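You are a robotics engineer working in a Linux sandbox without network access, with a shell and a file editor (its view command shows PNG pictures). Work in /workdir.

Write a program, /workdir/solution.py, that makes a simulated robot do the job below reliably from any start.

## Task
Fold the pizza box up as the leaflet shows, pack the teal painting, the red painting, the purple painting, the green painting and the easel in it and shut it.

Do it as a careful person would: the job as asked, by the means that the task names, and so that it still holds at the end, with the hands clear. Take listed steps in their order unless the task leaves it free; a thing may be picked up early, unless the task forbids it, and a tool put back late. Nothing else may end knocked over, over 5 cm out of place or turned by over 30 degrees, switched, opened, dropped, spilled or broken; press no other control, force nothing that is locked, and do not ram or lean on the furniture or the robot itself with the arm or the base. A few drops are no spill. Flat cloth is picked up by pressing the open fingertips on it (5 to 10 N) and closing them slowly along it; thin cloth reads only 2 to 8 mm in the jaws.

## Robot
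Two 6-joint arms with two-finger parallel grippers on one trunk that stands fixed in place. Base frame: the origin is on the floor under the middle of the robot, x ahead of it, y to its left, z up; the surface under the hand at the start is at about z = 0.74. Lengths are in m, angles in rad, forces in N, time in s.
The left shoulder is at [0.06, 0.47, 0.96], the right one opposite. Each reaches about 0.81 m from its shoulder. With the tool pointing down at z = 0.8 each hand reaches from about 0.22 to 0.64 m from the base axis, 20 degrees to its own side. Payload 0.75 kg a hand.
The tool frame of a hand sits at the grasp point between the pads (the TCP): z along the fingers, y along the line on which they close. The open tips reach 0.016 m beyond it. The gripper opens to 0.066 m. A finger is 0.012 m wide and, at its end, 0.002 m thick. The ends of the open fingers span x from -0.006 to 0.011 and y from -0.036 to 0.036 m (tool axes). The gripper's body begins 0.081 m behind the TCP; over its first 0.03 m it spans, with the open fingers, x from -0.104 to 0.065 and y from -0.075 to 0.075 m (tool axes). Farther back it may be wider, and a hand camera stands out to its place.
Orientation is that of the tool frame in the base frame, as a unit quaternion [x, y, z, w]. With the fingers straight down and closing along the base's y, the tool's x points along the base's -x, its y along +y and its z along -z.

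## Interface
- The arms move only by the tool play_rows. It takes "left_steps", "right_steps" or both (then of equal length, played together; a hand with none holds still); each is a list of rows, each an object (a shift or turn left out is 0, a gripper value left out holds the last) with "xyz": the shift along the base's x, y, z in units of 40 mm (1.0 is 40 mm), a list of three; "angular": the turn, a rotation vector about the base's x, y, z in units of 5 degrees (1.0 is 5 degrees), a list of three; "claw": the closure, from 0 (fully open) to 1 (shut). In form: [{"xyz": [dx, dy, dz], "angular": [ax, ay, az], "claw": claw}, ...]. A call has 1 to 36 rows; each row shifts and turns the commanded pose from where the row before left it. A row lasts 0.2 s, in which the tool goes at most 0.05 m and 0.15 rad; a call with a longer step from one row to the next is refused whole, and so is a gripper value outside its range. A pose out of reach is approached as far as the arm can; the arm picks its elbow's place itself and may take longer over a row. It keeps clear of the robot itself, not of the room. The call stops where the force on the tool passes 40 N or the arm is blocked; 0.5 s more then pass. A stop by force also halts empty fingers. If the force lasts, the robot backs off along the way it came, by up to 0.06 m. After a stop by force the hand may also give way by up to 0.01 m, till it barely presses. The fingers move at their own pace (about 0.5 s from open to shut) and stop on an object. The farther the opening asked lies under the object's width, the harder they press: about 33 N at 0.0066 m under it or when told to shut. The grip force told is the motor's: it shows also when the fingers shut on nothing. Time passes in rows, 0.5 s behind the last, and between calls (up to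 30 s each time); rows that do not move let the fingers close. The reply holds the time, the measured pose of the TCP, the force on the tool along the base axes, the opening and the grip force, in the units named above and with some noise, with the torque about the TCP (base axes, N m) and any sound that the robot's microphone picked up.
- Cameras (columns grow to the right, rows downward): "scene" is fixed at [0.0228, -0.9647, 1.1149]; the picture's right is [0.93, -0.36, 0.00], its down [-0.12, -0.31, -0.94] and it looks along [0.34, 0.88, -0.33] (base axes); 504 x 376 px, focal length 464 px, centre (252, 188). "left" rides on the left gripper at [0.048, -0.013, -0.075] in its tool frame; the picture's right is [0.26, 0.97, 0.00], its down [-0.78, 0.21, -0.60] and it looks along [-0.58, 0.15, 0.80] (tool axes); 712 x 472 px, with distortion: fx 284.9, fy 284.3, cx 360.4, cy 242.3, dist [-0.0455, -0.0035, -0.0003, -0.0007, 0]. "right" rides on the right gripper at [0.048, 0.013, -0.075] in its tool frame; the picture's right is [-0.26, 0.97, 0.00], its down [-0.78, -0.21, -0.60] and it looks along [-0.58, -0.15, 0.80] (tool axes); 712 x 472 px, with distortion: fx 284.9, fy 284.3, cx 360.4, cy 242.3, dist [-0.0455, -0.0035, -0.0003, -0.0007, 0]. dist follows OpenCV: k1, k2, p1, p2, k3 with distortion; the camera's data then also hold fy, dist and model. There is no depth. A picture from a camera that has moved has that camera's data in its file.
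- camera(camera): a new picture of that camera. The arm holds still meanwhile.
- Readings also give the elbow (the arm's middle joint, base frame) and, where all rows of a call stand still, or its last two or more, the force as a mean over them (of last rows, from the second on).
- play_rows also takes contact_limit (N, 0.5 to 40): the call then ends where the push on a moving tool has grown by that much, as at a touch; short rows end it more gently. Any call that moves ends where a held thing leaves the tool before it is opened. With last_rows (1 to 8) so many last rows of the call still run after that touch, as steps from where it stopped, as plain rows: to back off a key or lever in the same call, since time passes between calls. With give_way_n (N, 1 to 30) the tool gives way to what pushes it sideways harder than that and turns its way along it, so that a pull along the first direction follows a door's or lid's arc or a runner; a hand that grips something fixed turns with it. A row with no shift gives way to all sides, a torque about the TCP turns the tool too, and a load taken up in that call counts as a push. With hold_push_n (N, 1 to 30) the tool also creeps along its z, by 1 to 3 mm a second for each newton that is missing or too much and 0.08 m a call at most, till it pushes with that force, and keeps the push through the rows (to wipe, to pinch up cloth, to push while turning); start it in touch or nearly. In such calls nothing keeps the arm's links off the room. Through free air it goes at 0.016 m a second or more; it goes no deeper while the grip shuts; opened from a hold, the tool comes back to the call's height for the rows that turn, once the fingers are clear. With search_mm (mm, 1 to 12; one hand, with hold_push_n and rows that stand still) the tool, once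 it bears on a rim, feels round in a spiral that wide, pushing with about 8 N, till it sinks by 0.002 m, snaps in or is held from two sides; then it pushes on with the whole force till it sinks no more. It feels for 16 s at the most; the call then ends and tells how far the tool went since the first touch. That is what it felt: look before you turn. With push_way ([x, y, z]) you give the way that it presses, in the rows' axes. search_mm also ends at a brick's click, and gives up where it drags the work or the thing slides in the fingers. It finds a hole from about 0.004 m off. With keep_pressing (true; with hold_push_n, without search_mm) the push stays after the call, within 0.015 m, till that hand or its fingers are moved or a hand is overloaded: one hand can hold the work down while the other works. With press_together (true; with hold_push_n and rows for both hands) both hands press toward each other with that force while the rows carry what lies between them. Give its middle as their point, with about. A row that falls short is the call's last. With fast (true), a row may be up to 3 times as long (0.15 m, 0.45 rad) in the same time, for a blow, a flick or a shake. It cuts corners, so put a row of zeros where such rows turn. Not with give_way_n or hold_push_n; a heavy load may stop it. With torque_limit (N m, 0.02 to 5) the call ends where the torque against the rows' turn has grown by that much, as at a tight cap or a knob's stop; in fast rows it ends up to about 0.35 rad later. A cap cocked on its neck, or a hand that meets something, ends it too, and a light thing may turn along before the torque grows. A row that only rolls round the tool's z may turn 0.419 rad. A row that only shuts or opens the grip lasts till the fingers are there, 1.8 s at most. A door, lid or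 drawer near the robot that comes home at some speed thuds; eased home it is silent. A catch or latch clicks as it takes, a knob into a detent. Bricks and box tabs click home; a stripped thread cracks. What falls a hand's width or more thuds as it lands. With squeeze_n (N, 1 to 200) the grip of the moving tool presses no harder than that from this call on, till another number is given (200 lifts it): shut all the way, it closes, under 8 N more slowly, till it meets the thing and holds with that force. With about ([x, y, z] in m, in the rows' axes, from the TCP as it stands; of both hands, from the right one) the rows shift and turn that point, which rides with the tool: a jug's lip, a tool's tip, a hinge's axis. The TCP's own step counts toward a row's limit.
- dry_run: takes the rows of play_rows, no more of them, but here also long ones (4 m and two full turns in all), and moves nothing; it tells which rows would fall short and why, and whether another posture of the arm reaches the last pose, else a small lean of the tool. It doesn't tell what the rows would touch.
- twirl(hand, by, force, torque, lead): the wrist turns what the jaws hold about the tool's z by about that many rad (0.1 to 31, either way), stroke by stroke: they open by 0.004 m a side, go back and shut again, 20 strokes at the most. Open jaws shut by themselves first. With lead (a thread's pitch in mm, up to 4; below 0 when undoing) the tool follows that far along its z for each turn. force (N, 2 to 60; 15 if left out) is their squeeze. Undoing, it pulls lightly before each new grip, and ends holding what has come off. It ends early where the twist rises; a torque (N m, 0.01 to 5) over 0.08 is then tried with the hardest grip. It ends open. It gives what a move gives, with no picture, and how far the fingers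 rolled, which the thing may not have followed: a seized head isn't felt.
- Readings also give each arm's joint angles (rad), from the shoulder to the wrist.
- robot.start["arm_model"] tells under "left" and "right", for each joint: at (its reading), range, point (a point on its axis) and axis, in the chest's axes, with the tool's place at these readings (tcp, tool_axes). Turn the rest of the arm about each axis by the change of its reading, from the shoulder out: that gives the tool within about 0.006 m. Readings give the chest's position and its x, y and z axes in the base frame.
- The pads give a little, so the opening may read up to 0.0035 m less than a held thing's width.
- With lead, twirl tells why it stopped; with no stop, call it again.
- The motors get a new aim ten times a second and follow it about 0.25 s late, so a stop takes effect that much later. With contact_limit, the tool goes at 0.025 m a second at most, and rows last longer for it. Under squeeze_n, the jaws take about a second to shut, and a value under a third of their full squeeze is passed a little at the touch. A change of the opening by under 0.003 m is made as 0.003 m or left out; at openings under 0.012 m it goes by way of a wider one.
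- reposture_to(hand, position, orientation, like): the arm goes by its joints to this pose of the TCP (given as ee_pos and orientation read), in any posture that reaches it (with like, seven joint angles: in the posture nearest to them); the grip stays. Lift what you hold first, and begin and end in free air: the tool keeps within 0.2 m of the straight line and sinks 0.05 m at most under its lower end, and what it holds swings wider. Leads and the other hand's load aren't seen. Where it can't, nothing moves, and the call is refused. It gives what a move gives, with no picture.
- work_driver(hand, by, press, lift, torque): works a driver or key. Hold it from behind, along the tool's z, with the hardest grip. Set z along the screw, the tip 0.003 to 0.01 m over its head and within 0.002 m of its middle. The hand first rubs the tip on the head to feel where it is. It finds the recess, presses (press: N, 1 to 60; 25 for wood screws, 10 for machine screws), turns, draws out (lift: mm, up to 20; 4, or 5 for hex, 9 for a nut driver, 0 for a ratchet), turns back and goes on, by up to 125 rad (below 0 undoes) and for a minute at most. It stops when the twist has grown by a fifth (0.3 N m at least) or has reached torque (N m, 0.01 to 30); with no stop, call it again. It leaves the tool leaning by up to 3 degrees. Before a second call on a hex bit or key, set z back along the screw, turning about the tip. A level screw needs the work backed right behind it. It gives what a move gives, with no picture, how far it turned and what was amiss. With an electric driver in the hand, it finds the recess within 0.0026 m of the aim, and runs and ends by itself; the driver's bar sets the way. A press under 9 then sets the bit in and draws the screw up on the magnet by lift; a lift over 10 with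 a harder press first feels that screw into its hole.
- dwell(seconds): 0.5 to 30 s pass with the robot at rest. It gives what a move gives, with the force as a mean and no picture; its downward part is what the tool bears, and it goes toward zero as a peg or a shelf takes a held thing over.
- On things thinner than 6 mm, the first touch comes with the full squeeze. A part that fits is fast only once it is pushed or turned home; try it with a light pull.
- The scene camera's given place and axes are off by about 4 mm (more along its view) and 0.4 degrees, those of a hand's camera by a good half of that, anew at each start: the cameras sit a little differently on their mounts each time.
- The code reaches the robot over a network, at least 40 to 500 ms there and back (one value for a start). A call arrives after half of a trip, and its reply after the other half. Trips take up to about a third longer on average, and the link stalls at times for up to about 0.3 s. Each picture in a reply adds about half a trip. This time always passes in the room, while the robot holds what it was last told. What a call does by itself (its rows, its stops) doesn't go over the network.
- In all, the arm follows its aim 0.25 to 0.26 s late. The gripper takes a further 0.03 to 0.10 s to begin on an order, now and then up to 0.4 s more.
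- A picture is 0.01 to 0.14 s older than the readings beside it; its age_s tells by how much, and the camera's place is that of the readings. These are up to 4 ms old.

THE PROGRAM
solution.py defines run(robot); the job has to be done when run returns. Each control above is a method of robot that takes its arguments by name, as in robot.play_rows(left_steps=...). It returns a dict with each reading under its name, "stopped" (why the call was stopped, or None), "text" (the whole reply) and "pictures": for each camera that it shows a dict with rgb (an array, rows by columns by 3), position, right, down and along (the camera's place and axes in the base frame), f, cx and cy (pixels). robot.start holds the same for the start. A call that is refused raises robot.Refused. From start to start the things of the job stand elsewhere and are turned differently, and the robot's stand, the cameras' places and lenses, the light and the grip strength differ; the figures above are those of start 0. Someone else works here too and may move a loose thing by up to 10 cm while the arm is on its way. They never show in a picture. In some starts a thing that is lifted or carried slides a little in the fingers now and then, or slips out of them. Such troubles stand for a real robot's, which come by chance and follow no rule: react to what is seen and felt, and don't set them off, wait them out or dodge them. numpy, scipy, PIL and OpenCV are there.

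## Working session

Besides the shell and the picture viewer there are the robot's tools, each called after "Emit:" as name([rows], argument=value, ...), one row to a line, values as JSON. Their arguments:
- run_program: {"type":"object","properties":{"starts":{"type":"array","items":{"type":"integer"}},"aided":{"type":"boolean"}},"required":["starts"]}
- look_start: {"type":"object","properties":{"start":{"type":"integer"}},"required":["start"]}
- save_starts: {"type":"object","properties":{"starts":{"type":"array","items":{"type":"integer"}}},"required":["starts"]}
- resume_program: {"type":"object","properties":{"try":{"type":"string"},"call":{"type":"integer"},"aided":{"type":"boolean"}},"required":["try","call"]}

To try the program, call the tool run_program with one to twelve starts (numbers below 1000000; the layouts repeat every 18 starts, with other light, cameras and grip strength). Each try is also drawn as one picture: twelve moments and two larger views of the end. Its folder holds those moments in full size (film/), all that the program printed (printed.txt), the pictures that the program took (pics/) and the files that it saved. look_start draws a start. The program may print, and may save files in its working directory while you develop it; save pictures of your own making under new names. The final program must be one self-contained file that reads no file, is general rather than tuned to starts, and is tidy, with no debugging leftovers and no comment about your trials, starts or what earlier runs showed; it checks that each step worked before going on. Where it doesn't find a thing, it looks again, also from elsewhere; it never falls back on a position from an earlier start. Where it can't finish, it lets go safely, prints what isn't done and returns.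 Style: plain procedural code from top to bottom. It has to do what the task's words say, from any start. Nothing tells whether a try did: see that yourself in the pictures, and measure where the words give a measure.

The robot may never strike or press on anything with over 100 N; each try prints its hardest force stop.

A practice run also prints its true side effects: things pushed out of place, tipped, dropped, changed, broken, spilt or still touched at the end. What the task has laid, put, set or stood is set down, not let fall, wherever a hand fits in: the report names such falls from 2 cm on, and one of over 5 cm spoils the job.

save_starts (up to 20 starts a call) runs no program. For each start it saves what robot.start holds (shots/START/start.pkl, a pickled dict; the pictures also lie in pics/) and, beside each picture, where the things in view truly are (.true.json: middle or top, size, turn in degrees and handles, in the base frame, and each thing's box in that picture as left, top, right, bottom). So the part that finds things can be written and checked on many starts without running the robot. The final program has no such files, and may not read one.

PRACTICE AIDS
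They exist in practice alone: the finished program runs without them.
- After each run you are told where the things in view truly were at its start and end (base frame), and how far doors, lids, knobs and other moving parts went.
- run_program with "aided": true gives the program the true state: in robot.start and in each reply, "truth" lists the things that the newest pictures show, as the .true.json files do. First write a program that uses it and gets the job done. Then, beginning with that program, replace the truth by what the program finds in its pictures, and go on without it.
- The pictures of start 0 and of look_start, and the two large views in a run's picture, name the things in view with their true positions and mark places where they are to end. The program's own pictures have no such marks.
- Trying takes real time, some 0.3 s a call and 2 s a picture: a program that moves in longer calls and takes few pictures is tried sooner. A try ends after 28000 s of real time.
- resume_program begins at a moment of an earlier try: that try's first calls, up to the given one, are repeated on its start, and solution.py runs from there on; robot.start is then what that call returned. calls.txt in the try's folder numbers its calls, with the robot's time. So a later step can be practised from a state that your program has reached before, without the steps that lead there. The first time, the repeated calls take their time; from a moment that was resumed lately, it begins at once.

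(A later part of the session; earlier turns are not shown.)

```bash
cd /workdir && cat src/b_box.py src/b_track.py
```

```text
# ---------------------------------------------------------------- the box

# Box frame: origin on the table under the middle of the floor, y toward the slotted front wall, z up.
# Each panel: parent, a point of its crease, the crease's axis, its outline in the flat blank (mm),
# and which edges of the outline are cut. "far" is +x, "near" is -x.
CARD = 0.003


def make_panels():
    def whole(half):
        return half + [(-x, y) for x, y in half[::-1]]

    panels = {
        "floor": (None, (0, 0), (1, 0), whole([(96.5, -91.5), (96.5, 91.5)]), ()),
        "front": ("floor", (0, 91.5), (1, 0), whole([(98, 91.5), (98, 139.6)]), (0, 2)),
        "top": ("front", (0, 139.6), (1, 0), whole([(93.8, 139.6), (93.8, 146.3)]), (0, 2)),
        "inner": ("top", (0, 146.3), (1, 0), whole([(93.8, 146.3), (91.1, 192.6), (70, 192.6), (69, 195.6),
                                                    (36, 195.6), (35, 192.6)]), tuple(range(11))),
        "back": ("floor", (0, -91.5), (-1, 0), whole([(96.5, -139.6), (96.5, -91.5)]), (0, 2)),
        "lid": ("back", (0, -139.6), (-1, 0), whole([(93.3, -313.6), (93.3, -139.6)]), ()),
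        "flap": ("lid", (0, -313.6), (-1, 0), whole([(76, -354.3), (87.8, -313.6)]), (0, 2, 3))}
    for sign, name in ((1, "far"), (-1, "near")):
        for part, parent, point, axis, outline, cut in (
                ("side", "floor", (96.5, 0), (0, -sign), [(96.5, -88.2), (144.7, -88.2), (144.7, 88.2), (96.5, 88.2)], (1,)),
                ("front ear", name + " side", (0, 88.2), (1, 0),
                 [(99.1, 88.2), (142.8, 88.2), (142.8, 128.3), (132.9, 148.2), (99.1, 148.2)], (1, 2, 3, 4)),
                ("back ear", name + " side", (0, -88.2), (-1, 0),
                 [(99.4, -88.2), (142.9, -88.2), (142.9, -124.2), (133, -144), (99.4, -144)], (1, 2, 3, 4)),
                ("wing", "lid", (93.3, 0), (0, -sign), [(93.3, -306.9), (132.5, -291.7), (132.5, -190.3), (120, -166.9),
                                                        (110, -154.5), (101, -148.6), (93.3, -146.6)], (0, 1, 2, 3, 4, 5))):
            panels[name + " " + part] = (parent, (sign * point[0], point[1]), axis,
                                         [(sign * x, y) for x, y in outline], cut)
    made = {}
    for name, (parent, point, axis, outline, cut) in panels.items():
        outline = np.array(outline, float) / 1000
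        along = np.roll(outline, -1, axis=0) - outline
        sense = np.sign(np.sum(outline[:, 0] * along[:, 1] - outline[:, 1] * along[:, 0]))
        outward = sense * np.c_[along[:, 1], -along[:, 0]] / np.linalg.norm(along, axis=1)[:, None]
        made[name] = SimpleNamespace(parent=parent, pivot=np.r_[mm(*point), CARD / 2], axis=np.r_[axis, 0.0],
                                     outline=outline, outward=outward, cut=cut)
    return made


PANELS = make_panels()
CREASES = [name for name in PANELS if name != "floor"]


def box_frame(place):
    """Rotation and origin of the box frame for a place (x, y, yaw)."""
    return turn(EZ, place[2]), np.r_[place[:2], TABLE]


def panel_frames(place, folds):
    """For each panel the rotation and shift that take flat-blank points to the base frame (folds in degrees)."""
    frames = {"floor": box_frame(place)}
    for name in CREASES:
        panel = PANELS[name]
        rot, shift = frames[panel.parent]
        folded = rot @ deg(panel.axis, folds[name])
        frames[name] = folded, shift + (rot - folded) @ panel.pivot
    return frames


def edge_samples(name, edges, spacing):
    """Points along edges of a panel's outline, and the outward direction at each."""
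    panel, points, outward = PANELS[name], [np.zeros((0, 2))], [np.zeros((0, 2))]
    for index in edges:
        a, b = panel.outline[index], panel.outline[(index + 1) % len(panel.outline)]
        count = int(np.linalg.norm(b - a) / spacing)
        if count >= 2:
            points.append(a + (np.arange(count)[:, None] + 1) / (count + 1) * (b - a))
            outward.append(np.tile(panel.outward[index], (count, 1)))
    return np.vstack(points), np.vstack(outward)


def blank_outline():
    """Samples of the flat blank's outer outline (the narrow slits left out)."""
    parts = [edge_samples(name, panel.cut[:-1] if "ear" in name else panel.cut, 0.004)
             for name, panel in PANELS.items() if name not in ("front", "top", "back")]
    return np.vstack([part[0] for part in parts]), np.vstack([part[1] for part in parts])


# ---------------------------------------------------------------- pictures

def project(view, points, rot=None, pos=None):
    """Pixels of base-frame points, and whether each lies within the lens's field."""
    local = (points - (view.pos if pos is None else pos)) @ (view.rot if rot is None else rot)
    depth = np.maximum(local[..., 2], 1e-4)
    x, y = local[..., 0] / depth, local[..., 1] / depth
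    k1, k2, p1, p2, k3 = view.dist
    r2 = np.minimum(x * x + y * y, 3.6)
    gain = 1 + r2 * (k1 + r2 * (k2 + r2 * k3))
    u = (x * gain + 2 * p1 * x * y + p2 * (r2 + 2 * x * x)) * view.lens[0, 0] + view.lens[0, 2]
    v = (y * gain + p1 * (r2 + 2 * y * y) + 2 * p2 * x * y) * view.lens[1, 1] + view.lens[1, 2]
    height, width = view.rgb.shape[:2]
    seen = (local[..., 2] > 0.01) & (r2 < 3.5) & (u > 0) & (v > 0) & (u < width - 1) & (v < height - 1)
    return np.stack([u, v], axis=-1), seen


def sample(image, pixels, outside=np.nan):
    return map_coordinates(image, [pixels[..., 1], pixels[..., 0]], order=1, cval=outside)


def camera_pose(arm, view, flaw):
    """Where a hand's camera truly was, for given flaws of the arm."""
    pos, rot = chain(arm, view.q + joint_error(flaw, view.torques))[:2]
    return rot @ from_vec(flaw[11:14]) @ view.mount[0], pos + rot @ (view.mount[1] + flaw[8:11])


def make_view(job, camera, picture):
    rgb = np.asarray(picture["rgb"])[..., :3]
    smooth = cv2.GaussianBlur(rgb.astype(np.float32), (0, 0), 0.7)
    total = smooth.sum(axis=2)
    view = SimpleNamespace(
        camera=camera, rgb=rgb, smooth=smooth, light=total / 3, warmth=(smooth[..., 0] - smooth[..., 2]) / (total + 30),
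        lens=np.array([[picture["f"], 0, picture["cx"]], [0, picture.get("fy", picture["f"]), picture["cy"]], [0, 0, 1]]),
        dist=np.array(picture.get("dist", [0] * 5), float), pos=np.array(picture["position"], float),
        rot=nearest_rotation(np.array([picture["right"], picture["down"], picture["along"]], float).T))
    black = (view.light < 75) & (view.warmth < 0.06)
    view.hidden = cv2.dilate(cv2.morphologyEx(black.astype(np.uint8), cv2.MORPH_OPEN, np.ones((5, 5))),
                             np.ones((5, 5))).astype(np.float32)
    if camera in job.arms:
        arm = job.arms[camera]
        view.q, view.torques = arm.q.copy(), weight_torques(arm, arm.q)
        view.mount = arm.read[1].T @ view.rot, arm.read[1].T @ (view.pos - arm.read[0])
        view.rot, view.pos = camera_pose(arm, view, arm.flaw)
    return view


def look(job, camera):
    return make_view(job, camera, job.robot.camera(camera=camera)["pictures"][camera])


def top_down(view, image, xs, ys, height):
    """An image resampled on a level plane: rows along the base's x, columns along its y."""
    grid = np.stack([*np.meshgrid(xs, ys, indexing="ij"), np.full((len(xs), len(ys)), height)], axis=-1)
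    pixels, seen = project(view, grid)
    pixels = pixels.astype(np.float32)
    seen &= cv2.remap(view.hidden, pixels[..., 0], pixels[..., 1], cv2.INTER_LINEAR) < 0.5
    return cv2.remap(image, pixels[..., 0], pixels[..., 1], cv2.INTER_LINEAR), seen


def warm_share(view, warmth):
    """From -1 for the grey of the table to 1 for the brown of card or wood."""
    return np.clip((warmth - np.percentile(view.warmth[view.hidden == 0], 25) - 0.08) / 0.03, -1, 1)


def search_flat(views, outlines, box=None):
    """Coarse place of a flat brown shape: it is matched against the brown areas on the table, those of the box left out."""
    cell = 0.006
    xs, ys = np.arange(-0.25, 1.15, cell), np.arange(-1.1, 0.95, cell)
    grid, votes = np.stack(np.meshgrid(xs, ys, indexing="ij"), axis=-1), np.zeros((len(xs), len(ys)), np.float32)
    for view in views:
        warmth, seen = top_down(view, view.warmth, xs, ys, TABLE)
        votes += (seen & (np.linalg.norm(grid - view.pos[:2], axis=2) < 0.55)) * warm_share(view, warmth)
    if box is not None:
        covered = np.zeros(votes.shape, np.uint8)
        covered[tuple(np.round((box[:, :2] - grid[0, 0]) / cell).astype(int).T)] = 1
        votes[(cv2.dilate(covered, np.ones((5, 5))) > 0) | (grid[..., 0] < BODY_X)] = -0.3
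    votes, best = np.clip(votes, -1, 1), (-np.inf, None)
    for yaw in np.radians(np.arange(-180, 180, 3)):
        shape = np.zeros((141, 141), np.uint8)
        for outline in outlines:
            corners = outline @ turn(EZ, yaw)[:2, :2].T / cell + 70
            cv2.fillPoly(shape, [np.round(corners[:, ::-1]).astype(np.int32)], 1)
        template = 2.0 * shape - cv2.dilate(shape, np.ones((11, 11)))
        score = cv2.matchTemplate(votes, template.astype(np.float32), cv2.TM_CCORR) / np.abs(template).sum()
        row, column = np.unravel_index(score.argmax(), score.shape)
        if score.max() > best[0]:
            best = score.max(), np.array([xs[row + 70], ys[column + 70], yaw])
    return best


def find_edges(view, pixels, normals, reach):
    """Along each normal, the offset of the strongest step from card to table, and whether there is one."""
    offsets = np.arange(-reach - 2, reach + 2.01, 0.5)
    line = pixels[:, None] + offsets[None, :, None] * normals[:, None]
    profile = np.where(sample(view.hidden, line, 1) > 0, np.nan, sample(view.warmth, line))
    drop, offsets = np.nan_to_num(profile[:, :-4] - profile[:, 4:]), offsets[2:-2]
    peak = np.clip((drop * (1 - 0.3 * np.abs(offsets) / reach)).argmax(axis=1), 1, len(offsets) - 2)
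    before, at, after = (drop[np.arange(len(peak)), peak + shift] for shift in (-1, 0, 1))
    fine = 0.5 * np.clip(0.5 * (before - after) / np.minimum(before - 2 * at + after, -1e-9), -1, 1)
    return offsets[peak] + fine, (at > 0.025) & (before > 0) & (after > 0)


def edge_normals(view, points, along, outward, rot=None, pos=None):
    """Pixels of edge points, unit normals of the edges in the picture (outward), and which are in view."""
    pixels, seen = project(view, points, rot, pos)
    tangent = project(view, points + 0.001 * along, rot, pos)[0] - pixels
    normals = np.c_[tangent[:, 1], -tangent[:, 0]] / (np.linalg.norm(tangent, axis=1)[:, None] + 1e-9)
    facing = ((project(view, points + 0.001 * outward, rot, pos)[0] - pixels) * normals).sum(axis=1)
    return pixels, normals * np.where(facing < 0, -1, 1)[:, None], seen


def register_blank(view, place, reaches, nudge=(0, 0, 0)):
    """Fits the camera's pose to the flat blank's outline; returns the matched edges and their share."""
    flat, flat_out = blank_outline()
    box_rot, box_pos = box_frame(place)
    outward = np.c_[flat_out, np.zeros(len(flat))] @ box_rot.T
    rot, pos = from_vec(nudge) @ view.rot, view.pos
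    for reach in reaches:
        facing = ((pos - box_pos - np.c_[flat, np.zeros(len(flat))] @ box_rot.T) * outward).sum(axis=1) > 0
        local = np.c_[flat, np.where(facing, 0, CARD)]
        points = local @ box_rot.T + box_pos
        pixels, normals, seen = edge_normals(view, points, np.cross(EZ, outward), outward, rot, pos)
        seen &= (sample(view.hidden, pixels, 1) == 0) & (points[:, 0] > SHADE_X)
        offsets, found = find_edges(view, pixels, normals, reach)
        found &= seen
        target = (pixels + offsets[:, None] * normals)[found]

        def misses(x):
            r, p = from_vec(x[:3]) @ rot, pos + x[3:]
            edges = ((project(view, points[found], r, p)[0] - target) * normals[found]).sum(axis=1)
            return np.r_[edges, (p - view.pos) * reach / 0.06, to_vec(r @ view.rot.T) * reach / 0.3]

        fit = least_squares(misses, np.zeros(6), loss="cauchy", f_scale=reach / 4, x_scale=[1, 1, 1, 0.3, 0.3, 0.3],
                            max_nfev=12)
        rot, pos = from_vec(fit.x[:3]) @ rot, pos + fit.x[3:]
    good = np.abs(fit.fun[:-6]) < 1.0
    return SimpleNamespace(view=view, local=local[found][good], target=target[good], normals=normals[found][good],
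                           count=good.sum(), share=good.sum() / max(seen.sum(), 1))


def match_blank(view, place, sure):
    """register_blank from several first guesses; None if the outline is not there."""
    best = register_blank(view, place, (12, 8, 5, 3) if sure else (40, 30, 20, 12, 8, 5, 3))
    for nudge in np.vstack([np.zeros(3), 0.07 * np.eye(3), -0.07 * np.eye(3)]):
        if best.share > 0.75:
            break
        other = register_blank(view, place, (40, 30, 20, 12, 8, 5, 3), nudge)
        best = other if other.count > best.count else best
    return best if best.share > 0.55 and best.count > 50 else None


def add_match(job, match):
    """Fits joint zeros, flex and camera mounts of both arms, and the blank's places, to all matched outlines.
    A new match that does not agree with the others is left out; tells if it was taken."""
    arms, matches = [job.arms[hand] for hand in HANDS], job.matches + [(len(job.places) - 1, match)]
    first = np.r_[arms[0].flaw, arms[1].flaw, np.ravel(job.places)]

    def misses(x):
        flaws, rows = dict(zip(HANDS, x[:28].reshape(2, 14))), []
        for index, match in matches:
            view, (box_rot, box_pos) = match.view, box_frame(x[28:].reshape(-1, 3)[index])
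            rot, pos = camera_pose(job.arms[view.camera], view, flaws[view.camera])
            pixels = project(view, match.local @ box_rot.T + box_pos, rot, pos)[0]
            rows.append(((pixels - match.target) * match.normals).sum(axis=1) * np.sqrt(12 / match.count))
        return np.concatenate(rows + [(flaw - FLAW_GUESS) / FLAW_SPREAD for flaw in flaws.values()]
                              + [(x[28:] - first[28:]) / 0.1])

    fit = least_squares(misses, first, x_scale=np.r_[FLAW_SPREAD, FLAW_SPREAD, [0.01] * (len(first) - 28)], max_nfev=10)
    print("match", match.view.camera, match.count, "%.2f" % match.share, "%.1f" % (fit.cost - job.misfit))
    if fit.cost > job.misfit + 16:
        return False
    arms[0].flaw, arms[1].flaw = fit.x[:14], fit.x[14:28]
    job.matches, job.misfit, job.places = matches, fit.cost, list(fit.x[28:].reshape(-1, 3))
    job.place = job.places[-1]
    return True


# ---------------------------------------------------------------- following the box as it is folded

def make_rim():
    """Samples of all panels' edges on both faces: panel number, point and direction in the flat blank."""
    parts = []
    for number, name in enumerate(PANELS):
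        points, outward = edge_samples(name, range(len(PANELS[name].outline)), 0.005)
        parts += [np.c_[np.full(len(points), number), points, np.full(len(points), face), outward[:, ::-1] * [1, -1], 0 * points[:, 0]]
                  for face in (0, CARD)]
    rim = np.vstack(parts)
    return SimpleNamespace(panel=rim[:, 0].astype(int), local=rim[:, 1:4], along=rim[:, 4:])


def make_raster():
    """The flat blank in cells of half a millimetre, each holding its panel's number."""
    raster = np.full((1600, 1600), -1, np.int16)
    for number, panel in enumerate(PANELS.values()):
        cv2.fillPoly(raster, [np.round(panel.outline[:, ::-1] * 2000 + 800).astype(np.int32)], number)
    return raster


def make_skin():
    """Samples all over the panels: panel number and point in the flat blank."""
    rows, columns = np.nonzero(RASTER[::24, ::24] >= 0)
    inside = np.c_[rows * 0.012 - 0.4, columns * 0.012 - 0.4, np.full(len(rows), CARD / 2)]
    return SimpleNamespace(panel=RASTER[::24, ::24][rows, columns], local=inside)


RIM, RASTER = make_rim(), make_raster()
SKIN = make_skin()


def stacked_frames(place, folds):
    frames = panel_frames(place, folds)
    return np.array([frames[name][0] for name in PANELS]), np.array([frames[name][1] for name in PANELS])


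def placed(samples, frames, chosen=slice(None)):
    """Base-frame points of samples of the blank."""
    panel = samples.panel[chosen]
    return np.einsum("nij,nj->ni", frames[0][panel], samples.local[chosen]) + frames[1][panel]


def meets_box(frames, origin, rays):
    hit = np.zeros(rays.shape[:-1], bool)
    for number, (rot, shift) in enumerate(zip(*frames)):
        start, ways = (origin - shift) @ rot, rays @ rot
        for face in (0, CARD):
            far = (face - start[2]) / np.where(np.abs(ways[..., 2]) < 1e-6, 1e-6, ways[..., 2])
            cells = np.clip((start[:2] + far[..., None] * ways[..., :2]) * 2000 + 800.5, 0, 1599).astype(int)
            hit |= (far > 0) & (RASTER[cells[..., 0], cells[..., 1]] == number)
    return hit


def silhouette(view, frames):
    """The rim samples that bound the box in a picture: their numbers, pixels and outward normals."""
    points = placed(RIM, frames)
    pixels, seen = project(view, points)
    chosen = np.flatnonzero(seen & (sample(view.hidden, pixels, 1) == 0) & (points[:, 0] > SHADE_X))
    rays, along = points[chosen] - view.pos, np.einsum("nij,nj->ni", frames[0][RIM.panel[chosen]], RIM.along[chosen])
    rays /= np.linalg.norm(rays, axis=1)[:, None]
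    aside = np.cross(rays, along)
    size = np.linalg.norm(aside, axis=1)
    aside /= size[:, None] + 1e-9
    hit = meets_box(frames, view.pos, rays + np.array([-0.018, -0.003, 0.003, 0.018])[:, None, None] * aside)
    keep = (hit[0] == hit[1]) & (hit[1] != hit[2]) & (hit[2] == hit[3]) & (size > 0.3)
    outward = aside * np.where(hit[1], 1, -1)[:, None]
    return (chosen[keep], *edge_normals(view, points[chosen[keep]], along[keep], outward[keep])[:2])


def fit_box(views, place, folds, free, reaches):
    """Fits the box's place, and the folds named in free (with their spreads), to its outline in the pictures."""
    first, spread = np.r_[place, [folds[name] for name in free]], np.r_[0.03, 0.03, 0.15, list(free.values())]

    def state(x):
        x = first + x * spread
        return x[:3], {**folds, **dict(zip(free, x[3:]))}

    def misses(x):
        frames = stacked_frames(*state(x))
        return np.concatenate([((project(view, placed(RIM, frames, chosen))[0] - target) * normals).sum(axis=1)
                               for view, chosen, target, normals in edges] + [x * reach / 2])

    x = np.zeros(len(first))
    for reach in reaches:
        frames, edges, expected = stacked_frames(*state(x)), [], 0
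        for view in views:
            chosen, pixels, normals = silhouette(view, frames)
            offsets, found = find_edges(view, pixels, normals, reach)
            edges.append((view, chosen[found], (pixels + offsets[:, None] * normals)[found], normals[found]))
            expected += len(chosen)
        fit = least_squares(misses, x, loss="cauchy", f_scale=reach / 4, max_nfev=8)
        x = fit.x
    count = np.sum(np.abs(fit.fun[:-len(x)]) < 1.3)
    doubt = 3 * spread * np.sqrt(np.diag(np.linalg.inv(fit.jac.T @ fit.jac + 9 * np.eye(len(x)))))
    return SimpleNamespace(place=state(x)[0], folds=state(x)[1], count=count, share=count / max(expected, 1),
                           score=count - 0.6 * (expected - count), doubt=doubt)


def likely_places(views, place, folds):
    """The places near a place at which the box would cover the most brown and the least grey in the pictures."""
    skin, options = placed(SKIN, stacked_frames(np.zeros(3), folds), slice(0, None, 2)), []
    shifts = np.mgrid[-0.14:0.141:0.014, -0.14:0.141:0.014, 0:1].reshape(3, -1).T + np.r_[place[:2], 0]
    votes = [np.where(view.hidden > 0, 0, 2 * warm_share(view, view.warmth) - 1) for view in views]
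    for yaw in place[2] + np.radians(np.arange(-42, 43, 7)):
        points, score = shifts[:, None] + skin @ turn(EZ, yaw).T, 0
        for view, vote in zip(views, votes):
            pixels, seen = project(view, points)
            score = score + (seen * sample(vote, pixels, 0)).sum(axis=1)
        options.append((score.max(), *shifts[score.argmax(), :2], yaw))
    return [np.array(option[1:]) for option in sorted(options, reverse=True)[:3]]
```

```bash
cd /workdir && cat src/c_survey.py src/j_main.py
```

```text
# ---------------------------------------------------------------- long moves

def other_hand(hand):
    return HANDS[hand == "left"]


def intrusion(arm, q, other, box):
    """How far (m) an arm is inside the margins around the other arm, the box, the table, the leaflet and the body."""
    middles, radii = balls_of(arm, q)
    radii = np.r_[0.04, radii[1:]]
    heights = middles[:, 2] - TABLE
    gaps = np.array([gap_between((middles, radii), other) - 0.02, gap_between((middles, radii), box),
                     (heights - radii).min() - 0.03, (middles[:10, 0] - radii[:10]).min() - BODY_X + 0.02,
                     np.maximum(0.85 * (LEAFLET_X - middles[:, 0]) + 0.5 * heights - radii, middles[:, 1] - 0.05).min()])
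    return np.maximum(0.02 - gaps, 0).sum()


def raised(arm, q, height):
    """The joints with the hand higher up, and drawn toward the shoulder as far as that takes."""
    pos, rot = chain(arm, q)[:2]
    for pull in (0, 0.4, 0.8, 1.5):
        joints, miss = solve_joints(arm, pos + height * (EZ - pull * unit((pos - arm.points[1]) * [1, 1, 0])), rot, q)
        if miss < 0.001 and joints[2] > 0.45:
            return joints
    return q


def joint_route(arm, stations):
    """Joint angles, a row apart, along straight lines through the stations."""
    route = []
    for a, b in zip(stations, stations[1:]):
        count = 1 + int(max(np.abs(b - a).max() / 0.11, np.linalg.norm(chain(arm, b)[0] - chain(arm, a)[0]) / 0.03))
        route += list(np.linspace(a, b, count + 1)[1:])
    last = route[-2] if len(route) > 1 else stations[0]
    return route[:-1] + [last + share * (route[-1] - last) for share in (0.6, 0.9, 1)]


def swing(job, hand, point):
    """A long move through free air, over whatever is in the way, and straight in the joints so that the wrist never flips."""
    arm = job.arms[hand]
    start, (end, miss) = true_joints(arm), solve_joints(arm, point.pos, point.rot, posture_for(arm, point.pos, point.rot))
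    if miss > 0.003:
        raise Failed("the %s arm cannot reach %s" % (hand, np.round(point.pos, 3)))
    box = np.zeros((1, 3)) if job.place is None else placed(SKIN, stacked_frames(job.place, job.folds))
    obstacles, routes = (balls_now(job, other_hand(hand)), (box, np.full(len(box), 0.005))), []
    for level in (0, 0.87, 0.92, 0.97, 1.03):
        ups = [raised(arm, q, level - chain(arm, q)[0][2]) if chain(arm, q)[0][2] < level else None for q in (start, end)]
        route = joint_route(arm, [start] + [q for q in ups if q is not None] + [end])
        routes.append((sum(intrusion(arm, q, *obstacles) + 0.0005 for q in route), route))
    route = min(routes, key=lambda option: option[0])[1]
    if not play(job, {hand: [pose(*chain(arm, q)[:2], point.opening) for q in route]}):
        raise Failed("the %s arm was stopped on its way" % hand)


# ---------------------------------------------------------------- finding the blank, calibrating

def make_job(robot):
    return SimpleNamespace(robot=robot, reply=robot.start, arms={hand: make_arm(robot.start, hand) for hand in HANDS},
                           folds=dict.fromkeys(CREASES, 0.0), matches=[], misfit=0.0, places=[], place=None, board=None,
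                           clicked=False, things={})


def in_box(job, *coordinates):
    """Base-frame point for box coordinates in mm."""
    rot, origin = box_frame(job.place)
    return origin + rot @ mm(*coordinates)


def viewpoint(target, distance, heading, pitch, opening=0.0, roll=0.0):
    """A pose whose camera sees the target above the fingertips. The tool is turned by heading about the
    vertical; at pitch 0 it points down, above 0 it points toward where the camera looks."""
    rot = deg(EZ, heading) @ deg(EY, -pitch) @ deg(EX, roll) @ DOWN
    return pose(target - rot @ (distance * unit([-0.3, 0, 0.95]) + [0.048, 0, -0.075]), rot, opening)


def park(job, hand):
    point = pose([0.33, 0.42 if hand == "left" else -0.42, 1.02], DOWN)
    if np.linalg.norm(true_pose(job.arms[hand])[0] - point.pos) > 0.02:
        swing(job, hand, point)


def view_from(job, hand, point):
    """Takes a picture from a viewpoint, which is drawn toward the middle of the arm's reach as far as need be."""
    arm = job.arms[hand]
    middle = np.array([0.4, 0.5 * arm.points[1][1], point.pos[2]])
    options = [pose(point.pos + share * (middle - point.pos), point.rot, point.opening) for share in np.linspace(0, 1, 21)]
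    swing(job, hand, max(options, key=lambda option: min(ease_of(arm, [option]), 0.1)))
    return look(job, hand)


def calibrate_from(job, hand, point):
    """Takes one picture of the flat blank for the calibration."""
    if ease_of(job.arms[hand], [point]) < -1.04:
        return False
    match = match_blank(view_from(job, hand, point), job.place, sure=sum(m.view.camera == hand for _, m in job.matches) >= 3)
    return match is not None and add_match(job, match)


def find_blank(job):
    views = []
    for x, y in ((0.36, -0.28), (0.36, -0.12), (0.36, -0.45), (0.44, -0.28)):
        views.append(view_from(job, "right", pose([x, y, 1.0], deg(EY, 12) @ DOWN, 0.0)))
        place = search_flat(views, [panel.outline for panel in PANELS.values()])[1]
        match = match_blank(views[-1], place, sure=False)
        if match and match.count > 150:
            job.places.append(place)
            if add_match(job, match):
                return
    raise Failed("the flat box was not found")


def calibrate(job, hand, sights, wanted):
    """With the flat blank as the pattern, finds how an arm's readings are off."""
    for _ in range(2):
        good = 0
        for x, y, distance, heading, pitch, roll in sights:
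            good += calibrate_from(job, hand, viewpoint(in_box(job, x, y, 0), distance, heading, pitch, roll=roll))
            if good == wanted:
                break
        if good >= 4:
            return
        park(job, "left")
        find_blank(job)
    raise Failed("the flat box could not be measured")


def find_board(job):
    views = []
    for x, y in ((0.37, 0.05), (0.42, 0.28), (0.3, 0.15), (0.5, 0.18)):
        views.append(view_from(job, "left", pose([x, y, 1.0], DOWN, JAW)))
        if len(views) > 1:
            score, job.board = search_flat(views, [BOARD[:2] * [[1, 1], [1, -1], [-1, -1], [-1, 1]] / 2],
                                           placed(SKIN, stacked_frames(job.place, job.folds)))
            print("board", score, job.board * [1e3, 1e3, 57.3])
            if score > 0.5:
                return
    raise Failed("the board with the paintings was not found")


def survey(job):
    """Finds the blank and the board, and calibrates both arms."""
    park(job, "left")
    find_blank(job)
    calibrate(job, "right", ((0, -40, 0.30, 60, 0, 0), (0, 60, 0.24, 100, 15, 0), (0, 100, 0.22, 40, 10, 20),
                             (0, 80, 0.22, 0, 25, 0), (0, 20, 0.24, -20, -15, -20), (0, -120, 0.24, -80, 10, 0),
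                             (0, -220, 0.22, -120, -10, 0), (0, -200, 0.24, -30, 10, 20), (0, 0, 0.26, 150, -15, 0)), 9)
    park(job, "right")
    calibrate(job, "left", ((0, 100, 0.3, -60, 10, 0), (0, 120, 0.24, -100, 20, 0), (0, 120, 0.22, -20, 10, -25),
                            (0, 130, 0.22, -70, 35, 0), (0, 150, 0.24, -130, 10, 20), (0, 150, 0.22, 20, 0, -30),
                            (0, 130, 0.24, -55, 42, 0), (0, 150, 0.26, -90, 35, -10), (0, 150, 0.26, -30, 30, -30),
                            (0, 150, 0.26, -110, 30, 25), (0, 160, 0.3, -70, 25, 0)), 7)
    find_board(job)
    park(job, "left")


def off_board(job, points):
    """How far points lie outside the board's outline (below 0: on the board)."""
    beyond = np.abs((points[..., :2] - job.board[:2]) @ turn(EZ, job.board[2])[:2, :2]) - BOARD[:2] / 2
    return np.linalg.norm(np.maximum(beyond, 0), axis=-1) + np.minimum(beyond.max(axis=-1), 0)


# ---------------------------------------------------------------- measuring the box

def best_fit(job, views, places, guesses, free):
    fits = [fit_box(views, place, {**job.folds, **guess}, free, (32, 16, 8, 4, 3)) for place in places for guess in guesses]
    return max(fits, key=lambda fit: fit.score - 5 * sum(max(-3 - fit.folds[name], 0) for name in free))


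def adopt(job, fit):
    job.place, job.folds = fit.place, {name: max(angle, 0.0) for name, angle in fit.folds.items()}


def overview(job, guesses=({},), free=None, earlier=()):
    """Looks at the whole box from above, and searches for it if it is not where it was."""
    views = list(earlier)
    for x, y, heading in ((0, -70, 0), (0, -40, 60), (0, -120, -50), (60, 0, 20)):
        views.append(view_from(job, "right", viewpoint(in_box(job, x, y, 0), 0.36, heading, 0, JAW)))
        fit = best_fit(job, views, [job.place], guesses, free or {})
        if fit.share < 0.7:
            fit = best_fit(job, views, [job.place] + likely_places(views, job.place, job.folds), guesses, free or {})
        report(job, "overview", fit, free)
        if fit.share > 0.75 - 0.05 * len(views) and fit.count > 100:
            return adopt(job, fit)
    raise Failed("the box was not found")


def locate(job, hover, guesses=({},), free=None):
    """Measures the box from a pose close over the work, or else from high up. guesses are for the folds named in free."""
    swing(job, "right", hover)
    views = [look(job, "right")]
    fit = best_fit(job, views, [job.place], guesses, free or {})
    report(job, "locate", fit, free)
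    if fit.share > 0.85 and fit.count > 50 and fit.doubt[:2].max() < 0.002:
        return adopt(job, fit)
    overview(job, guesses, free, views)


# ---------------------------------------------------------------- the job

def withdraw(job):
    """Lets go of whatever the hands hold, and takes them up and out of the way."""
    for hand in HANDS:
        try:
            if true_pose(job.arms[hand])[0][2] < TABLE + 0.2:
                release(job, hand, JAW)
            park(job, hand)
        except (Failed, job.robot.Refused) as reason:
            print("The %s hand could not be taken away: %s" % (hand, reason))


def run(robot):
    job = make_job(robot)
    steps = [("finding the box", survey), ("folding up the sides", fold_sides), ("folding in the ears", fold_ears),
             ("folding the front wall", fold_front), ("folding the lid's wings and flap", fold_wings),
             ("creasing the back wall", crease_back), ("packing", pack_things), ("shutting the lid", close_box)]
    for number, (_, step) in enumerate(steps):
        try:
            step(job)
        except (Failed, robot.Refused) as reason:
            print("Stopped: %s. Not done: %s." % (reason, ", ".join(title for title, _ in steps[number:])))
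            break
    else:
        print("The box is folded, packed and shut.")
    withdraw(job)
```

```bash
cd /workdir && cat src/e_fold.py
```

```text
# ---------------------------------------------------------------- folding flaps

WIDTHS = {"side": 0.0482, "wing": 0.0392, "flap": 0.0407, "front": 0.0481, "top": 0.0067, "inner": 0.0463}


def ray(angle):
    return np.array([np.cos(np.radians(angle)), np.sin(np.radians(angle))])


def edge_of(job, name):
    """Distance and angle, seen from a flap's crease, of the edge by which the flap is lifted."""
    names = {"top": ("top", "inner"), "front": ("front", "top")}.get(name, (name,))
    angles = np.cumsum([job.folds[part] for part in names])
    edge = sum(WIDTHS[part.split()[-1]] * ray(angle) for part, angle in zip(names, angles))
    return np.linalg.norm(edge), np.degrees(np.arctan2(edge[1], edge[0]))


def crease_frame(job, name, along):
    """At a point of a crease (along: mm in the flat blank): the point on the card's inner face, the direction
    out toward the panel as if it were not folded, and the parent's inner normal."""
    panel = PANELS[name]
    rot, shift = panel_frames(job.place, job.folds)[panel.parent]
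    point = panel.pivot + np.abs(panel.axis) * along / 1000 + [0, 0, CARD / 2]
    return rot @ point + shift, rot @ np.cross(EZ, panel.axis), rot[:, 2]


def across(out, up, lean, sign, pitch=0.0, skew=0.0):
    """Tool rotation with the jaws closing along out (the tool's y times sign), the hand leaning inward by lean
    and along the crease by pitch. skew turns the low corner of the outer fingertip inward."""
    rot = deg(up, -skew * sign * np.sign(pitch)) @ np.column_stack([np.cross(sign * out, -up), sign * out, -up])
    return deg(np.cross(out, up), lean) @ rot @ deg(EY, pitch)


def tip_lever(rot, finger, opening):
    """From the TCP to the inner edge of a fingertip (finger: +1 or -1 along the tool's y), where that is lowest."""
    return rot @ [0.004 - 0.005 * np.clip(rot[2, 0] / 0.1, -1, 1), finger * opening / 2, TIP]


def by_finger(point, rot, finger, opening, force=np.zeros(3)):
    """The pose that puts a fingertip at a point, where it pushes with a force."""
    lever = tip_lever(rot, finger, opening)
    return pose(point - lever, rot, opening, np.r_[force, np.cross(lever, force)])


def bend_for(rest):
    """How far a crease has to be bent to come to rest at an angle."""
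    return rest / 0.66 + 11


def jaw_for(width, inset, angle, lean):
    """The opening at which the outer finger holds a flap at an angle, the inner one standing inset from the crease."""
    angle, lean = np.radians([angle, lean])
    edge = np.array([inset + width * np.cos(angle) + CARD / 2 * np.sin(angle),
                     width * np.sin(angle) - CARD / 2 * (1 + np.cos(angle))])
    by_edge = edge @ [np.cos(lean), np.sin(lean)] - 0.087 * max(edge @ [-np.sin(lean), np.cos(lean)], 0)
    if angle - lean < 1:
        return by_edge
    return max(by_edge, (CARD / 2 * (1 + np.cos(angle)) + inset * np.sin(angle)) / np.sin(angle - lean))


def stance(job, name, along, inset, hold):
    """Where the right hand's inner fingertip stands on a flap's parent, the outer one being beyond the flap."""
    crease, out, up = crease_frame(job, name, along)
    return SimpleNamespace(tip=crease - inset * out, out=out, up=up, hold=hold, trim=0.0, drag=0.0, lean=0.0)


def at(stand, lean, opening, press=0.0, push=0.0, height=0.0, roll=0):
    """The pose in a stance; the hand presses down and pushes inward with the given forces. roll: the lean's trend."""
    force = -(min(press - roll * stand.drag, press + 3, 24) + stand.trim * min(press / 10, 1)) * stand.up - push * stand.out
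    height += 0.002 * np.sin(np.radians(max(lean, 0)))     # the fingertip rolls onto its back edge
    return by_finger(stand.tip + height * stand.up, across(stand.out, stand.up, lean, *stand.hold, 4), -stand.hold[0],
                     opening, force)


def anchor(job, stand):
    """Moves the stance to where the inner fingertip has come to stand, and notes the hand's lean."""
    arm = job.arms["right"]
    pos, rot = true_pose(arm)
    slip = pos + tip_lever(rot, -stand.hold[0], arm.opening) - stand.tip
    stand.tip = stand.tip + slip - (slip @ stand.up) * stand.up
    stand.lean = np.degrees(np.arctan2(rot[:, 2] @ stand.out, -rot[:, 2] @ stand.up))


def trim(job, stand, press):
    """Corrects the downward force of a roll by the reading, which has to stay clear of the robot's force stop."""
    force = job.arms["right"].force
    wanted = min(press - stand.drag, np.sqrt(max(28 ** 2 - force[:2] @ force[:2], 300)))
    stand.trim = np.clip(stand.trim + (0.4 if wanted > force[2] else 0.8) * (wanted - force[2]), -14, 10)


def roomiest(options, room_of):
    """The first option that leaves an arm enough room, or else the one that leaves most: that room and the option."""
    rooms = []
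    for option in options:
        rooms.append(room_of(option))
        if rooms[-1] > 0.12:
            break
    return max(rooms), options[int(np.argmax(rooms))]


def best_hold(job, paths_for, pitches=(0, -10, 10, -20, 20, -30, 30), other=None, hand="right"):
    """The way round of the jaws and the least pitch of the hand that leave the arm room, and that room."""
    options = []
    for pitch in pitches:
        for sign in (1, -1):
            room = ease_of(job.arms[hand], paths_for((sign, pitch)), other)
            options.append((min(room, 0.12) - abs(pitch) / 300 + room / 100, (sign, pitch), room))
        if max(options)[2] > 0.12:
            break
    return max(options)[1:]


def with_jaws(path, opening=None, less=0.0):
    """The same poses with another jaw command."""
    return [pose(p.pos, p.rot, max(p.opening - less, 0) if opening is None else opening, p.wrench) for p in path]


def late_jaws(path):
    """The jaws answer sooner than the arm, so they get their commands a row later."""
    return [pose(p.pos, p.rot, q.opening, p.wrench) for p, q in zip(path + path[-1:], path[:1] + path)]


def press_down(job, stand, lean, opening, press, clear):
    """Sets the inner fingertip on the parent."""
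    above, ways = at(stand, lean, opening, height=0.005), [at(stand, lean, opening, height=h) for h in (clear, clear / 2)]
    for way in ways:
        way.pos += min(clear / 6, 0.008) * stand.out
    move(job, "right", *ways, above, step=0.01)
    settle(job, "right", above)
    move(job, "right", at(stand, lean, opening), *[at(stand, lean, opening, press)] * 2, step=0.004, free=False)
    stand.drag = friction_at(job.arms["right"], stand.tip, at(stand, 5, opening), at(stand, 20, opening))[2]


def let_go(job, stand, lean, opening, clear):
    """Lets a flap spring back while the inner fingertip still holds the box down, and lifts the hand off."""
    arm = job.arms["right"]
    for _ in range(2):
        press = 6 if job.reply["stopped"] else 15
        anchor(job, stand)
        start = at(stand, stand.lean, min(arm.opening + 0.003, JAW), press, roll=-1)
        path = [start] + between(start, at(stand, lean, opening, press - 2, roll=-1), 0.0025)
        if play(job, {"right": late_jaws(path + between(path[-1], at(stand, lean, opening), 0.005))}, free=False):
            break
    pos, rot = true_pose(arm)
    move(job, "right", pose(pos + 0.003 * EZ, rot, arm.opening), pose(pos + clear * unit(EZ - rot[:, 2]), rot, arm.opening),
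         step=0.012, squeeze_n=200)


def span_of(width, inset, angle, lean):
    """The opening, and the flap's angle, after a roll to lean if the flap's edge does not slip on the finger."""
    lean, rise = np.radians(lean), width * np.sin(np.radians(angle))
    bend = np.arcsin(min((rise + inset * np.sin(lean)) / width, 0.93))
    return inset * np.cos(lean) + width * np.cos(bend), np.degrees(bend + lean)


def pry_stroke(job, name, along, hold, stages):
    """Lifts a flap that lies flat, or nearly: the outer fingertip takes its edge along by friction.
    stages: (lean, squeeze) of the parts of the roll. Returns how far the flap was bent."""
    arm, (width, angle), lean, press, push = job.arms["right"], edge_of(job, name), -3.0, 24, 4
    stand = stance(job, name, along, JAW - 0.004 - width * np.cos(np.radians(angle)), hold)
    press_down(job, stand, lean, JAW, 8, width * np.sin(np.radians(angle)) + 0.012)
    stand.tip = stand.tip - 0.003 * stand.out
    play(job, {"right": with_jaws([at(stand, lean, JAW - 0.005, 8, 3)] * 4, JAW - 0.007)}, free=False, squeeze_n=8)
    anchor(job, stand)
    for share in (0.6, 0.85, 1):
        play(job, {"right": with_jaws([at(stand, lean, arm.opening, share * press, share * push)] * 2, JAW - 0.007)}, free=False)
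        stand.trim -= max(arm.force[2] - share * press - 1, 0)
    inset, bent = arm.opening - width * np.cos(np.radians(angle)), angle
    for end, squeeze in stages:
        path = [at(stand, k, span_of(width, inset, angle, k + 3)[0], press, push, roll=min((k + 3) / 2, 1))
                for k in np.r_[lean, lean, np.arange(lean, end, 1.0 if end < 15 else 1.4), end, end, end]]
        done = play(job, {"right": with_jaws(path, less=0.014)}, free=False, squeeze_n=squeeze)
        if not done or arm.opening < path[-1].opening - 0.011:
            say2(job, "slip %d" % end)
            break
        trim(job, stand, 28)
        lean, bent = end, span_of(width, arm.opening - width * np.cos(np.radians(angle)), angle, end + 3)[1]
    else:
        path = [at(stand, k, arm.opening, 16, 2, roll=-1) for k in np.linspace(lean, lean / 3, 6)]
        play(job, {"right": with_jaws(path, arm.opening - 0.004)}, free=False, squeeze_n=6)
    let_go(job, stand, lean / 3, JAW, 0.045)
    return bent


def lift_stroke(job, name, along, hold):
    """One fingertip presses on the parent, the other finger lies against the flap's edge, and the hand rolls inward."""
    arm, (width, angle), lean, press = job.arms["right"], edge_of(job, name), 40, 18
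    rise, inset = width * np.sin(np.radians(angle)), min(JAW - 0.005 - jaw_for(width, 0, angle, 0), 0.024)
    opening = min(jaw_for(width, inset, angle, 0) + 0.005, JAW)
    stand = stance(job, name, along, inset, hold)
    press_down(job, stand, -1, opening, press - 3, rise + 0.012)
    play(job, {"right": with_jaws([at(stand, -1, opening - 0.004, press, 2)] * 5, opening - 0.012)}, free=False, squeeze_n=6)
    inset = arm.opening - width * np.cos(np.radians(angle))
    for leans in np.array_split(np.r_[-1, np.arange(0, lean + 1, 2.5)], 2):
        path = [at(stand, k, span_of(width, inset, angle, k)[0], press, 3, roll=np.clip(k / 2, 0, 1)) for k in leans]
        path = [pose(p.pos, p.rot, p.opening - np.interp(k, [10, 27.5], [0.006, 0.003]), p.wrench) for k, p in zip(leans, path)]
        if not play(job, {"right": path}, free=False, squeeze_n=10):
            break
        trim(job, stand, press + 2)
    say2(job, "lift %.0f" % (path[-1].opening * 1e3))
    let_go(job, stand, lean - 15, min(max(inset + width + 0.002, arm.opening + 0.004), JAW), 0.05)


def hook_stroke(job, name, along, hold, goal):
    """With one fingertip on the parent, the other pulls the standing flap over to the goal angle."""
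    (width, angle), lean, press = edge_of(job, name), 42, 17
    inset = min(JAW - 0.005 - jaw_for(width, 0, angle, 0), width + 0.002)
    opening = min(jaw_for(width, inset, angle, 0) + 0.005, JAW)
    stand = stance(job, name, along, inset, hold)
    press_down(job, stand, 0, opening, press, width + 0.012)
    for part in np.split(np.linspace(0, 1, 25)[1:], 3):
        stages = [(lean * min(1.3 * t, 1), angle + t * (goal - angle), t < 0.8) for t in part]
        path = [at(stand, k, min(jaw_for(width, inset, bent, k), opening), press, roll=roll) for k, bent, roll in stages]
        if not play(job, {"right": late_jaws(path)}, free=False):
            break
        trim(job, stand, press + 4)
    take_reply(job, job.robot.dwell(seconds=4))
    say2(job, "hook %.0f op %.1f" % (goal, path[-1].opening * 1e3))
    let_go(job, stand, 15, min(jaw_for(width, inset, 68, 15), JAW), 0.06)


def roll_hold(job, name, along, inset, lean, opening, **options):
    """best_hold for a stroke that rolls the hand to a lean."""
    def trial(hold):
        stand = stance(job, name, along, inset, hold)
        return [at(stand, 0, JAW, height=0.08), at(stand, -4, JAW), at(stand, lean, opening)]

    return best_hold(job, trial, **options)


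def next_stroke(job, name, along, tries, goal):
    """The hold and the stroke that suit the angle at which a flap rests. tries: strokes that did not move it."""
    (width, angle), firm = edge_of(job, name), 0.55 / edge_of(job, name)[0] * (1, 1.2, 0.85, 1.35)[tries % 4]
    if angle < 3.5:
        for count in (5, 4):
            stages = ((0.5, 0.75 * firm), (7, firm), (14, firm), (22, 0.88 * firm), (31, 0.7 * firm))[:count]
            hold, room = roll_hold(job, name, along, 0.062 - width, stages[-1][0], 0.056, pitches=(0,))
            if room > 0:
                break
        return hold, room, lambda: pry_stroke(job, name, along, hold, stages)
    if angle < 18:
        hold, room = roll_hold(job, name, along, 0.062 - width, 32, 0.054)
        stages = (2, 0.6 * firm), (11, 0.8 * firm), (21, 0.7 * firm), (32, 0.55 * firm)
        return hold, room, lambda: pry_stroke(job, name, along, hold, stages)
    if angle < 42:
        hold, room = roll_hold(job, name, along, 0.02, 40, 0.045)
        return hold, room, lambda: lift_stroke(job, name, along, hold)
    hold, room = roll_hold(job, name, along, width - 0.005, 42, 0.02)
    return hold, room, lambda: hook_stroke(job, name, along, hold, goal)


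def moved(job, place, **folds):
    """The job as it would be with the box at another place, or folded otherwise."""
    return SimpleNamespace(**{**vars(job), "place": np.array(place, float), "folds": {**job.folds, **folds}})


def flap_room(job, name, along):
    """The arm's room in the worst of the strokes that raise a flap."""
    return min(next_stroke(moved(job, job.place, **{name: angle}), name, along, 0, 0)[1] for angle in (0, 10, 30, 60))


def locate_flap(job, name, along, angles, spread):
    """Measures the box and the angle of a flap, from these first guesses, from above the place of the next stroke.
    A flap that stands is seen from farther inside, so that its edge shows against the table."""
    inset = 0.06 if min(angles) > 45 else 0.012
    hover = at(stance(job, name, along, inset, next_stroke(job, name, along, 0, 0)[0]), 0, JAW, height=0.09)
    loose = {side: 2.0 for side in ("far side", "near side") if job.folds[side] > 45 and job.folds["front"] < 45}
    locate(job, hover, [{name: angle} for angle in angles], {**loose, name: spread})
    return edge_of(job, name)[1]


def raise_flap(job, name, along, target, home=None):
    """Lifts a flap in strokes, and over-bends it, until it rests at the target angle.
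    home: where to carry the box if the arm has no room."""
    goal, last, tries, hooks = bend_for(target) + 12, -9, 0, 0
    for _ in range(16):
        guesses = (job.folds[name],) if last < 0 else (55, 80, 95) if hooks else (3, 15, 30) if name == "top" else (5, 30, 55, 85)
        angle = locate_flap(job, name, along, guesses, 0.5 if last < 0 else 25)
        if angle > target - 4 - 2 * max(hooks - 1, 0) and (hooks or target < 60):
            return
        hold, room, stroke = next_stroke(job, name, along, tries, goal)
        if room < 0.02 and home is not None and np.abs((job.place - home) / [0.008, 0.02, 0.05]).max() > 1:
            carry_box(job, home)
            continue
        tries = tries + 1 if angle < last + 2 else 0
        goal += min(target - angle, 4) / 0.66 if hooks else 0
        hold, room, stroke = next_stroke(job, name, along, tries, goal)
        print("--", name, hold, round(room, 2))
        if room < -0.1 or tries > 5:
            break
        last, hooks = angle, hooks + (angle >= 42)
        swing(job, "right", at(stance(job, name, along, 0.012, hold), 0, JAW, height=0.09))
        stroke()
    raise Failed("the %s could not be folded up" % name)


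def on_panel(job, name, along, angle, reach, hold, opening, press=0.0):
    """The pose with the jaws on either face of a flap at an angle, the fingertips reach from the crease."""
    crease, out, up = crease_frame(job, name, along)
    rot = across(out, up, angle - 90, *hold)
    radial = reach * (np.cos(np.radians(angle)) * out + np.sin(np.radians(angle)) * up)
    lever = rot @ [0.004, 0, TIP]
    return pose(crease - up * CARD / 2 + radial - lever, rot, opening, np.r_[-press * EZ, np.cross(lever - radial, -press * EZ)])


def clear_of_board(job, place, front):
    """A place, moved away from the board until the box is clear of it up to the y of front in the box frame."""
    place, rim = np.array(place, float), np.array([(x, y, 0) for x in np.linspace(-0.105, 0.105, 22) for y in (front - 0.05, front)])
    while off_board(job, rim @ box_frame(place)[0].T + box_frame(place)[1]).min() < 0:
        place[1] -= 0.002
    return place


def carry_box(job, place):
    """Takes the box by a standing side wall and slides it to a place (x, y, yaw)."""
    name = "far side" if job.folds["far side"] > 60 else "near side"
    width, angle = edge_of(job, name)[0], np.clip(job.folds[name], 75, 95)
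    front = placed(SKIN, stacked_frames(np.zeros(3), job.folds))[:, 1].max() + 0.01
    stops = [moved(job, clear_of_board(job, job.place + t * (place - job.place), front)) for t in (0.25, 0.5, 0.75)] + [moved(job, place)]

    def grip(stop, hold, opening, reach=width - 0.02):
        return on_panel(stop, name, -20, angle, reach, hold, opening)

    hold, room = best_hold(job, lambda hold: [grip(job, hold, 0, width + 0.02)] + [grip(stop, hold, 0) for stop in [job] + stops])
    for _ in range(3):
        locate(job, grip(job, hold, JAW, width + 0.045))
        swing(job, "right", grip(job, hold, JAW, width + 0.045))
        move(job, "right", grip(job, hold, 0.05, width + 0.015), grip(job, hold, 0.045), step=0.012)
        play(job, {"right": [grip(job, hold, 0.0)] * 8}, free=False, squeeze_n=25)
        held = job.arms["right"].opening > 0.001
        if held:
            move(job, "right", *[grip(stop, hold, 0.0) for stop in stops], step=0.01, free=False)
            job.place = np.array(place, float)
        move(job, "right", grip(job, hold, 0.04), grip(job, hold, 0.04, width + 0.03), step=0.01, squeeze_n=200)
        if held:
            return
    raise Failed("the box could not be taken by its wall")


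def hold_down(job, hand, spots, press, tilts, headings=(0,), other=None):
    """Presses the box to the table with the shut fingertips, at the first of the spots (x, y) that leaves the arm room.
    The hand leans back by one of the tilts, toward its shoulder turned by one of the headings."""
    def point(spot, tilt, heading, height, force=0):
        tip = in_box(job, *spot, 3)
        away = tip - job.arms[hand].points[1]
        rot = deg(EZ, np.degrees(np.arctan2(away[1], away[0])) + heading) @ deg(EY, -tilt) @ DOWN
        return by_finger(tip + height * EZ, rot, 0, 0.0, -force * EZ)

    room, hold = roomiest([(spot, tilt, heading) for tilt in tilts for spot in spots for heading in headings],
                          lambda hold: ease_of(job.arms[hand], [point(*hold, 0.05), point(*hold, 0)], other))
    swing(job, hand, point(*hold, 0.05))
    move(job, hand, point(*hold, 0.005), step=0.012)
    move(job, hand, point(*hold, 0), point(*hold, 0, press), step=0.004, free=False)
    say2(job, "hold %s %.2f" % (hold, room), hand)


def lift_off(job, hand, height=0.08):
    arm = job.arms[hand]
    pos, rot = true_pose(arm)
    move(job, hand, pose(pos + 0.002 * EZ, rot, arm.opening), pose(pos + height * EZ, rot, arm.opening), step=0.012)


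def on_ear(job, name, angle, sign, opening, depth):
    """The pose with the jaws on either face of an ear at an angle, the fingertips depth below its upper edge.
    The hand is upright, and so draws the side wall upright."""
    side, end = (1 if "far" in name else -1), (1 if "front" in name else -1)
    rot, angle = box_frame(job.place)[0], np.radians(angle)
    radial = rot @ [-side * np.sin(angle), end * np.cos(angle), 0]
    tip = in_box(job, side * 97.5, end * 88.2, 47.8) + 0.031 * radial - depth * EZ
    return by_finger(tip, np.column_stack([-sign * radial, sign * np.cross(EZ, radial), -EZ]), 0, opening)


def ear_path(job, name):
    """The way round of the jaws for an ear, and the main poses of its folding."""
    paths = {sign: [on_ear(job, name, 0, sign, 0, -0.04)] + [on_ear(job, name, angle, sign, 0, 0.016) for angle in range(0, 146, 29)]
             for sign in (1, -1)}
    sign = max(paths, key=lambda sign: ease_of(job.arms["right"], paths[sign]))
    return sign, paths[sign]


def fold_ear(job, name, goal):
    """Takes an ear by its faces and turns it in to the goal angle, and back to where it will rest."""
    arm, start, sign = job.arms["right"], job.folds[name], ear_path(job, name)[0]
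    swing(job, "right", on_ear(job, name, start, sign, 0.05, -0.04))
    move(job, "right", on_ear(job, name, start, sign, 0.05, 0.016), step=0.012)
    play(job, {"right": [on_ear(job, name, start, sign, 0.0, 0.016)] * 6}, free=False, squeeze_n=25)
    play(job, {"right": [on_ear(job, name, angle, sign, 0.0, 0.016) for angle in np.r_[np.arange(start, goal, 5), goal, goal]]},
         free=False)
    take_reply(job, job.robot.dwell(seconds=3))
    say2(job, "turned")
    held = arm.opening > 0.001
    play(job, {"right": [on_ear(job, name, angle, sign, 0.0, 0.016) for angle in np.r_[np.arange(goal, 85, -6), 85]]
               + [on_ear(job, name, 83, sign, 0.024, 0.016)] * 3}, free=False, squeeze_n=200)
    move(job, "right", on_ear(job, name, 83, sign, 0.024, -0.04), step=0.012)
    job.folds[name] = 84.0 if held else start


def folding_place(job):
    return clear_of_board(job, (0.398, -0.25, np.radians(-2)), 0.218)


def bring_box(job, place):
    """Carries the box to a place, unless it is near enough to it; tells if it did."""
    far = np.abs((job.place - place) / [0.012, 0.015, 0.07]).max() > 1
    if far:
        carry_box(job, place)
    return far


def fold_sides(job):
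    """Both side walls up. The first is folded where the blank lies; by it the box is carried to a better place."""
    first, along = max(((name, along) for along in (0, 40, -40) for name in ("far side", "near side")),
                       key=lambda choice: min(flap_room(job, *choice), 0.15) - abs(choice[1]) / 800)
    raise_flap(job, first, along, 87)
    bring_box(job, folding_place(job))
    raise_flap(job, "near side" if first == "far side" else "far side", 0, 87, folding_place(job))


def fold_ears(job):
    """All four ears in, while the left hand holds the blank down."""
    place = clear_of_board(job, (0.387, -0.245, np.radians(3)), 0.212)
    for names, spots in ((("far front ear", "far back ear", "near back ear"), [(-50, 176)]),
                         (("near front ear",), [(70, 183), (40, 183)])):
        for _ in range(3):
            todo = [name for name in names if job.folds[name] < 70]
            if not todo:
                break
            overview(job, free={"far side": 2, "near side": 2})
            if bring_box(job, place):
                overview(job, free={"far side": 2, "near side": 2})
            park(job, "right")
            hold_down(job, "left", spots, 15, (30, 35, 40, 44), (0, -8, -16, -25),
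                      balls_along(job.arms["right"], ear_path(job, todo[0])[1]))
            for name in todo:
                fold_ear(job, name, 145)
            lift_off(job, "left")
            park(job, "left")
        if any(job.folds[name] < 70 for name in names):
            raise Failed("an ear could not be folded in")
```

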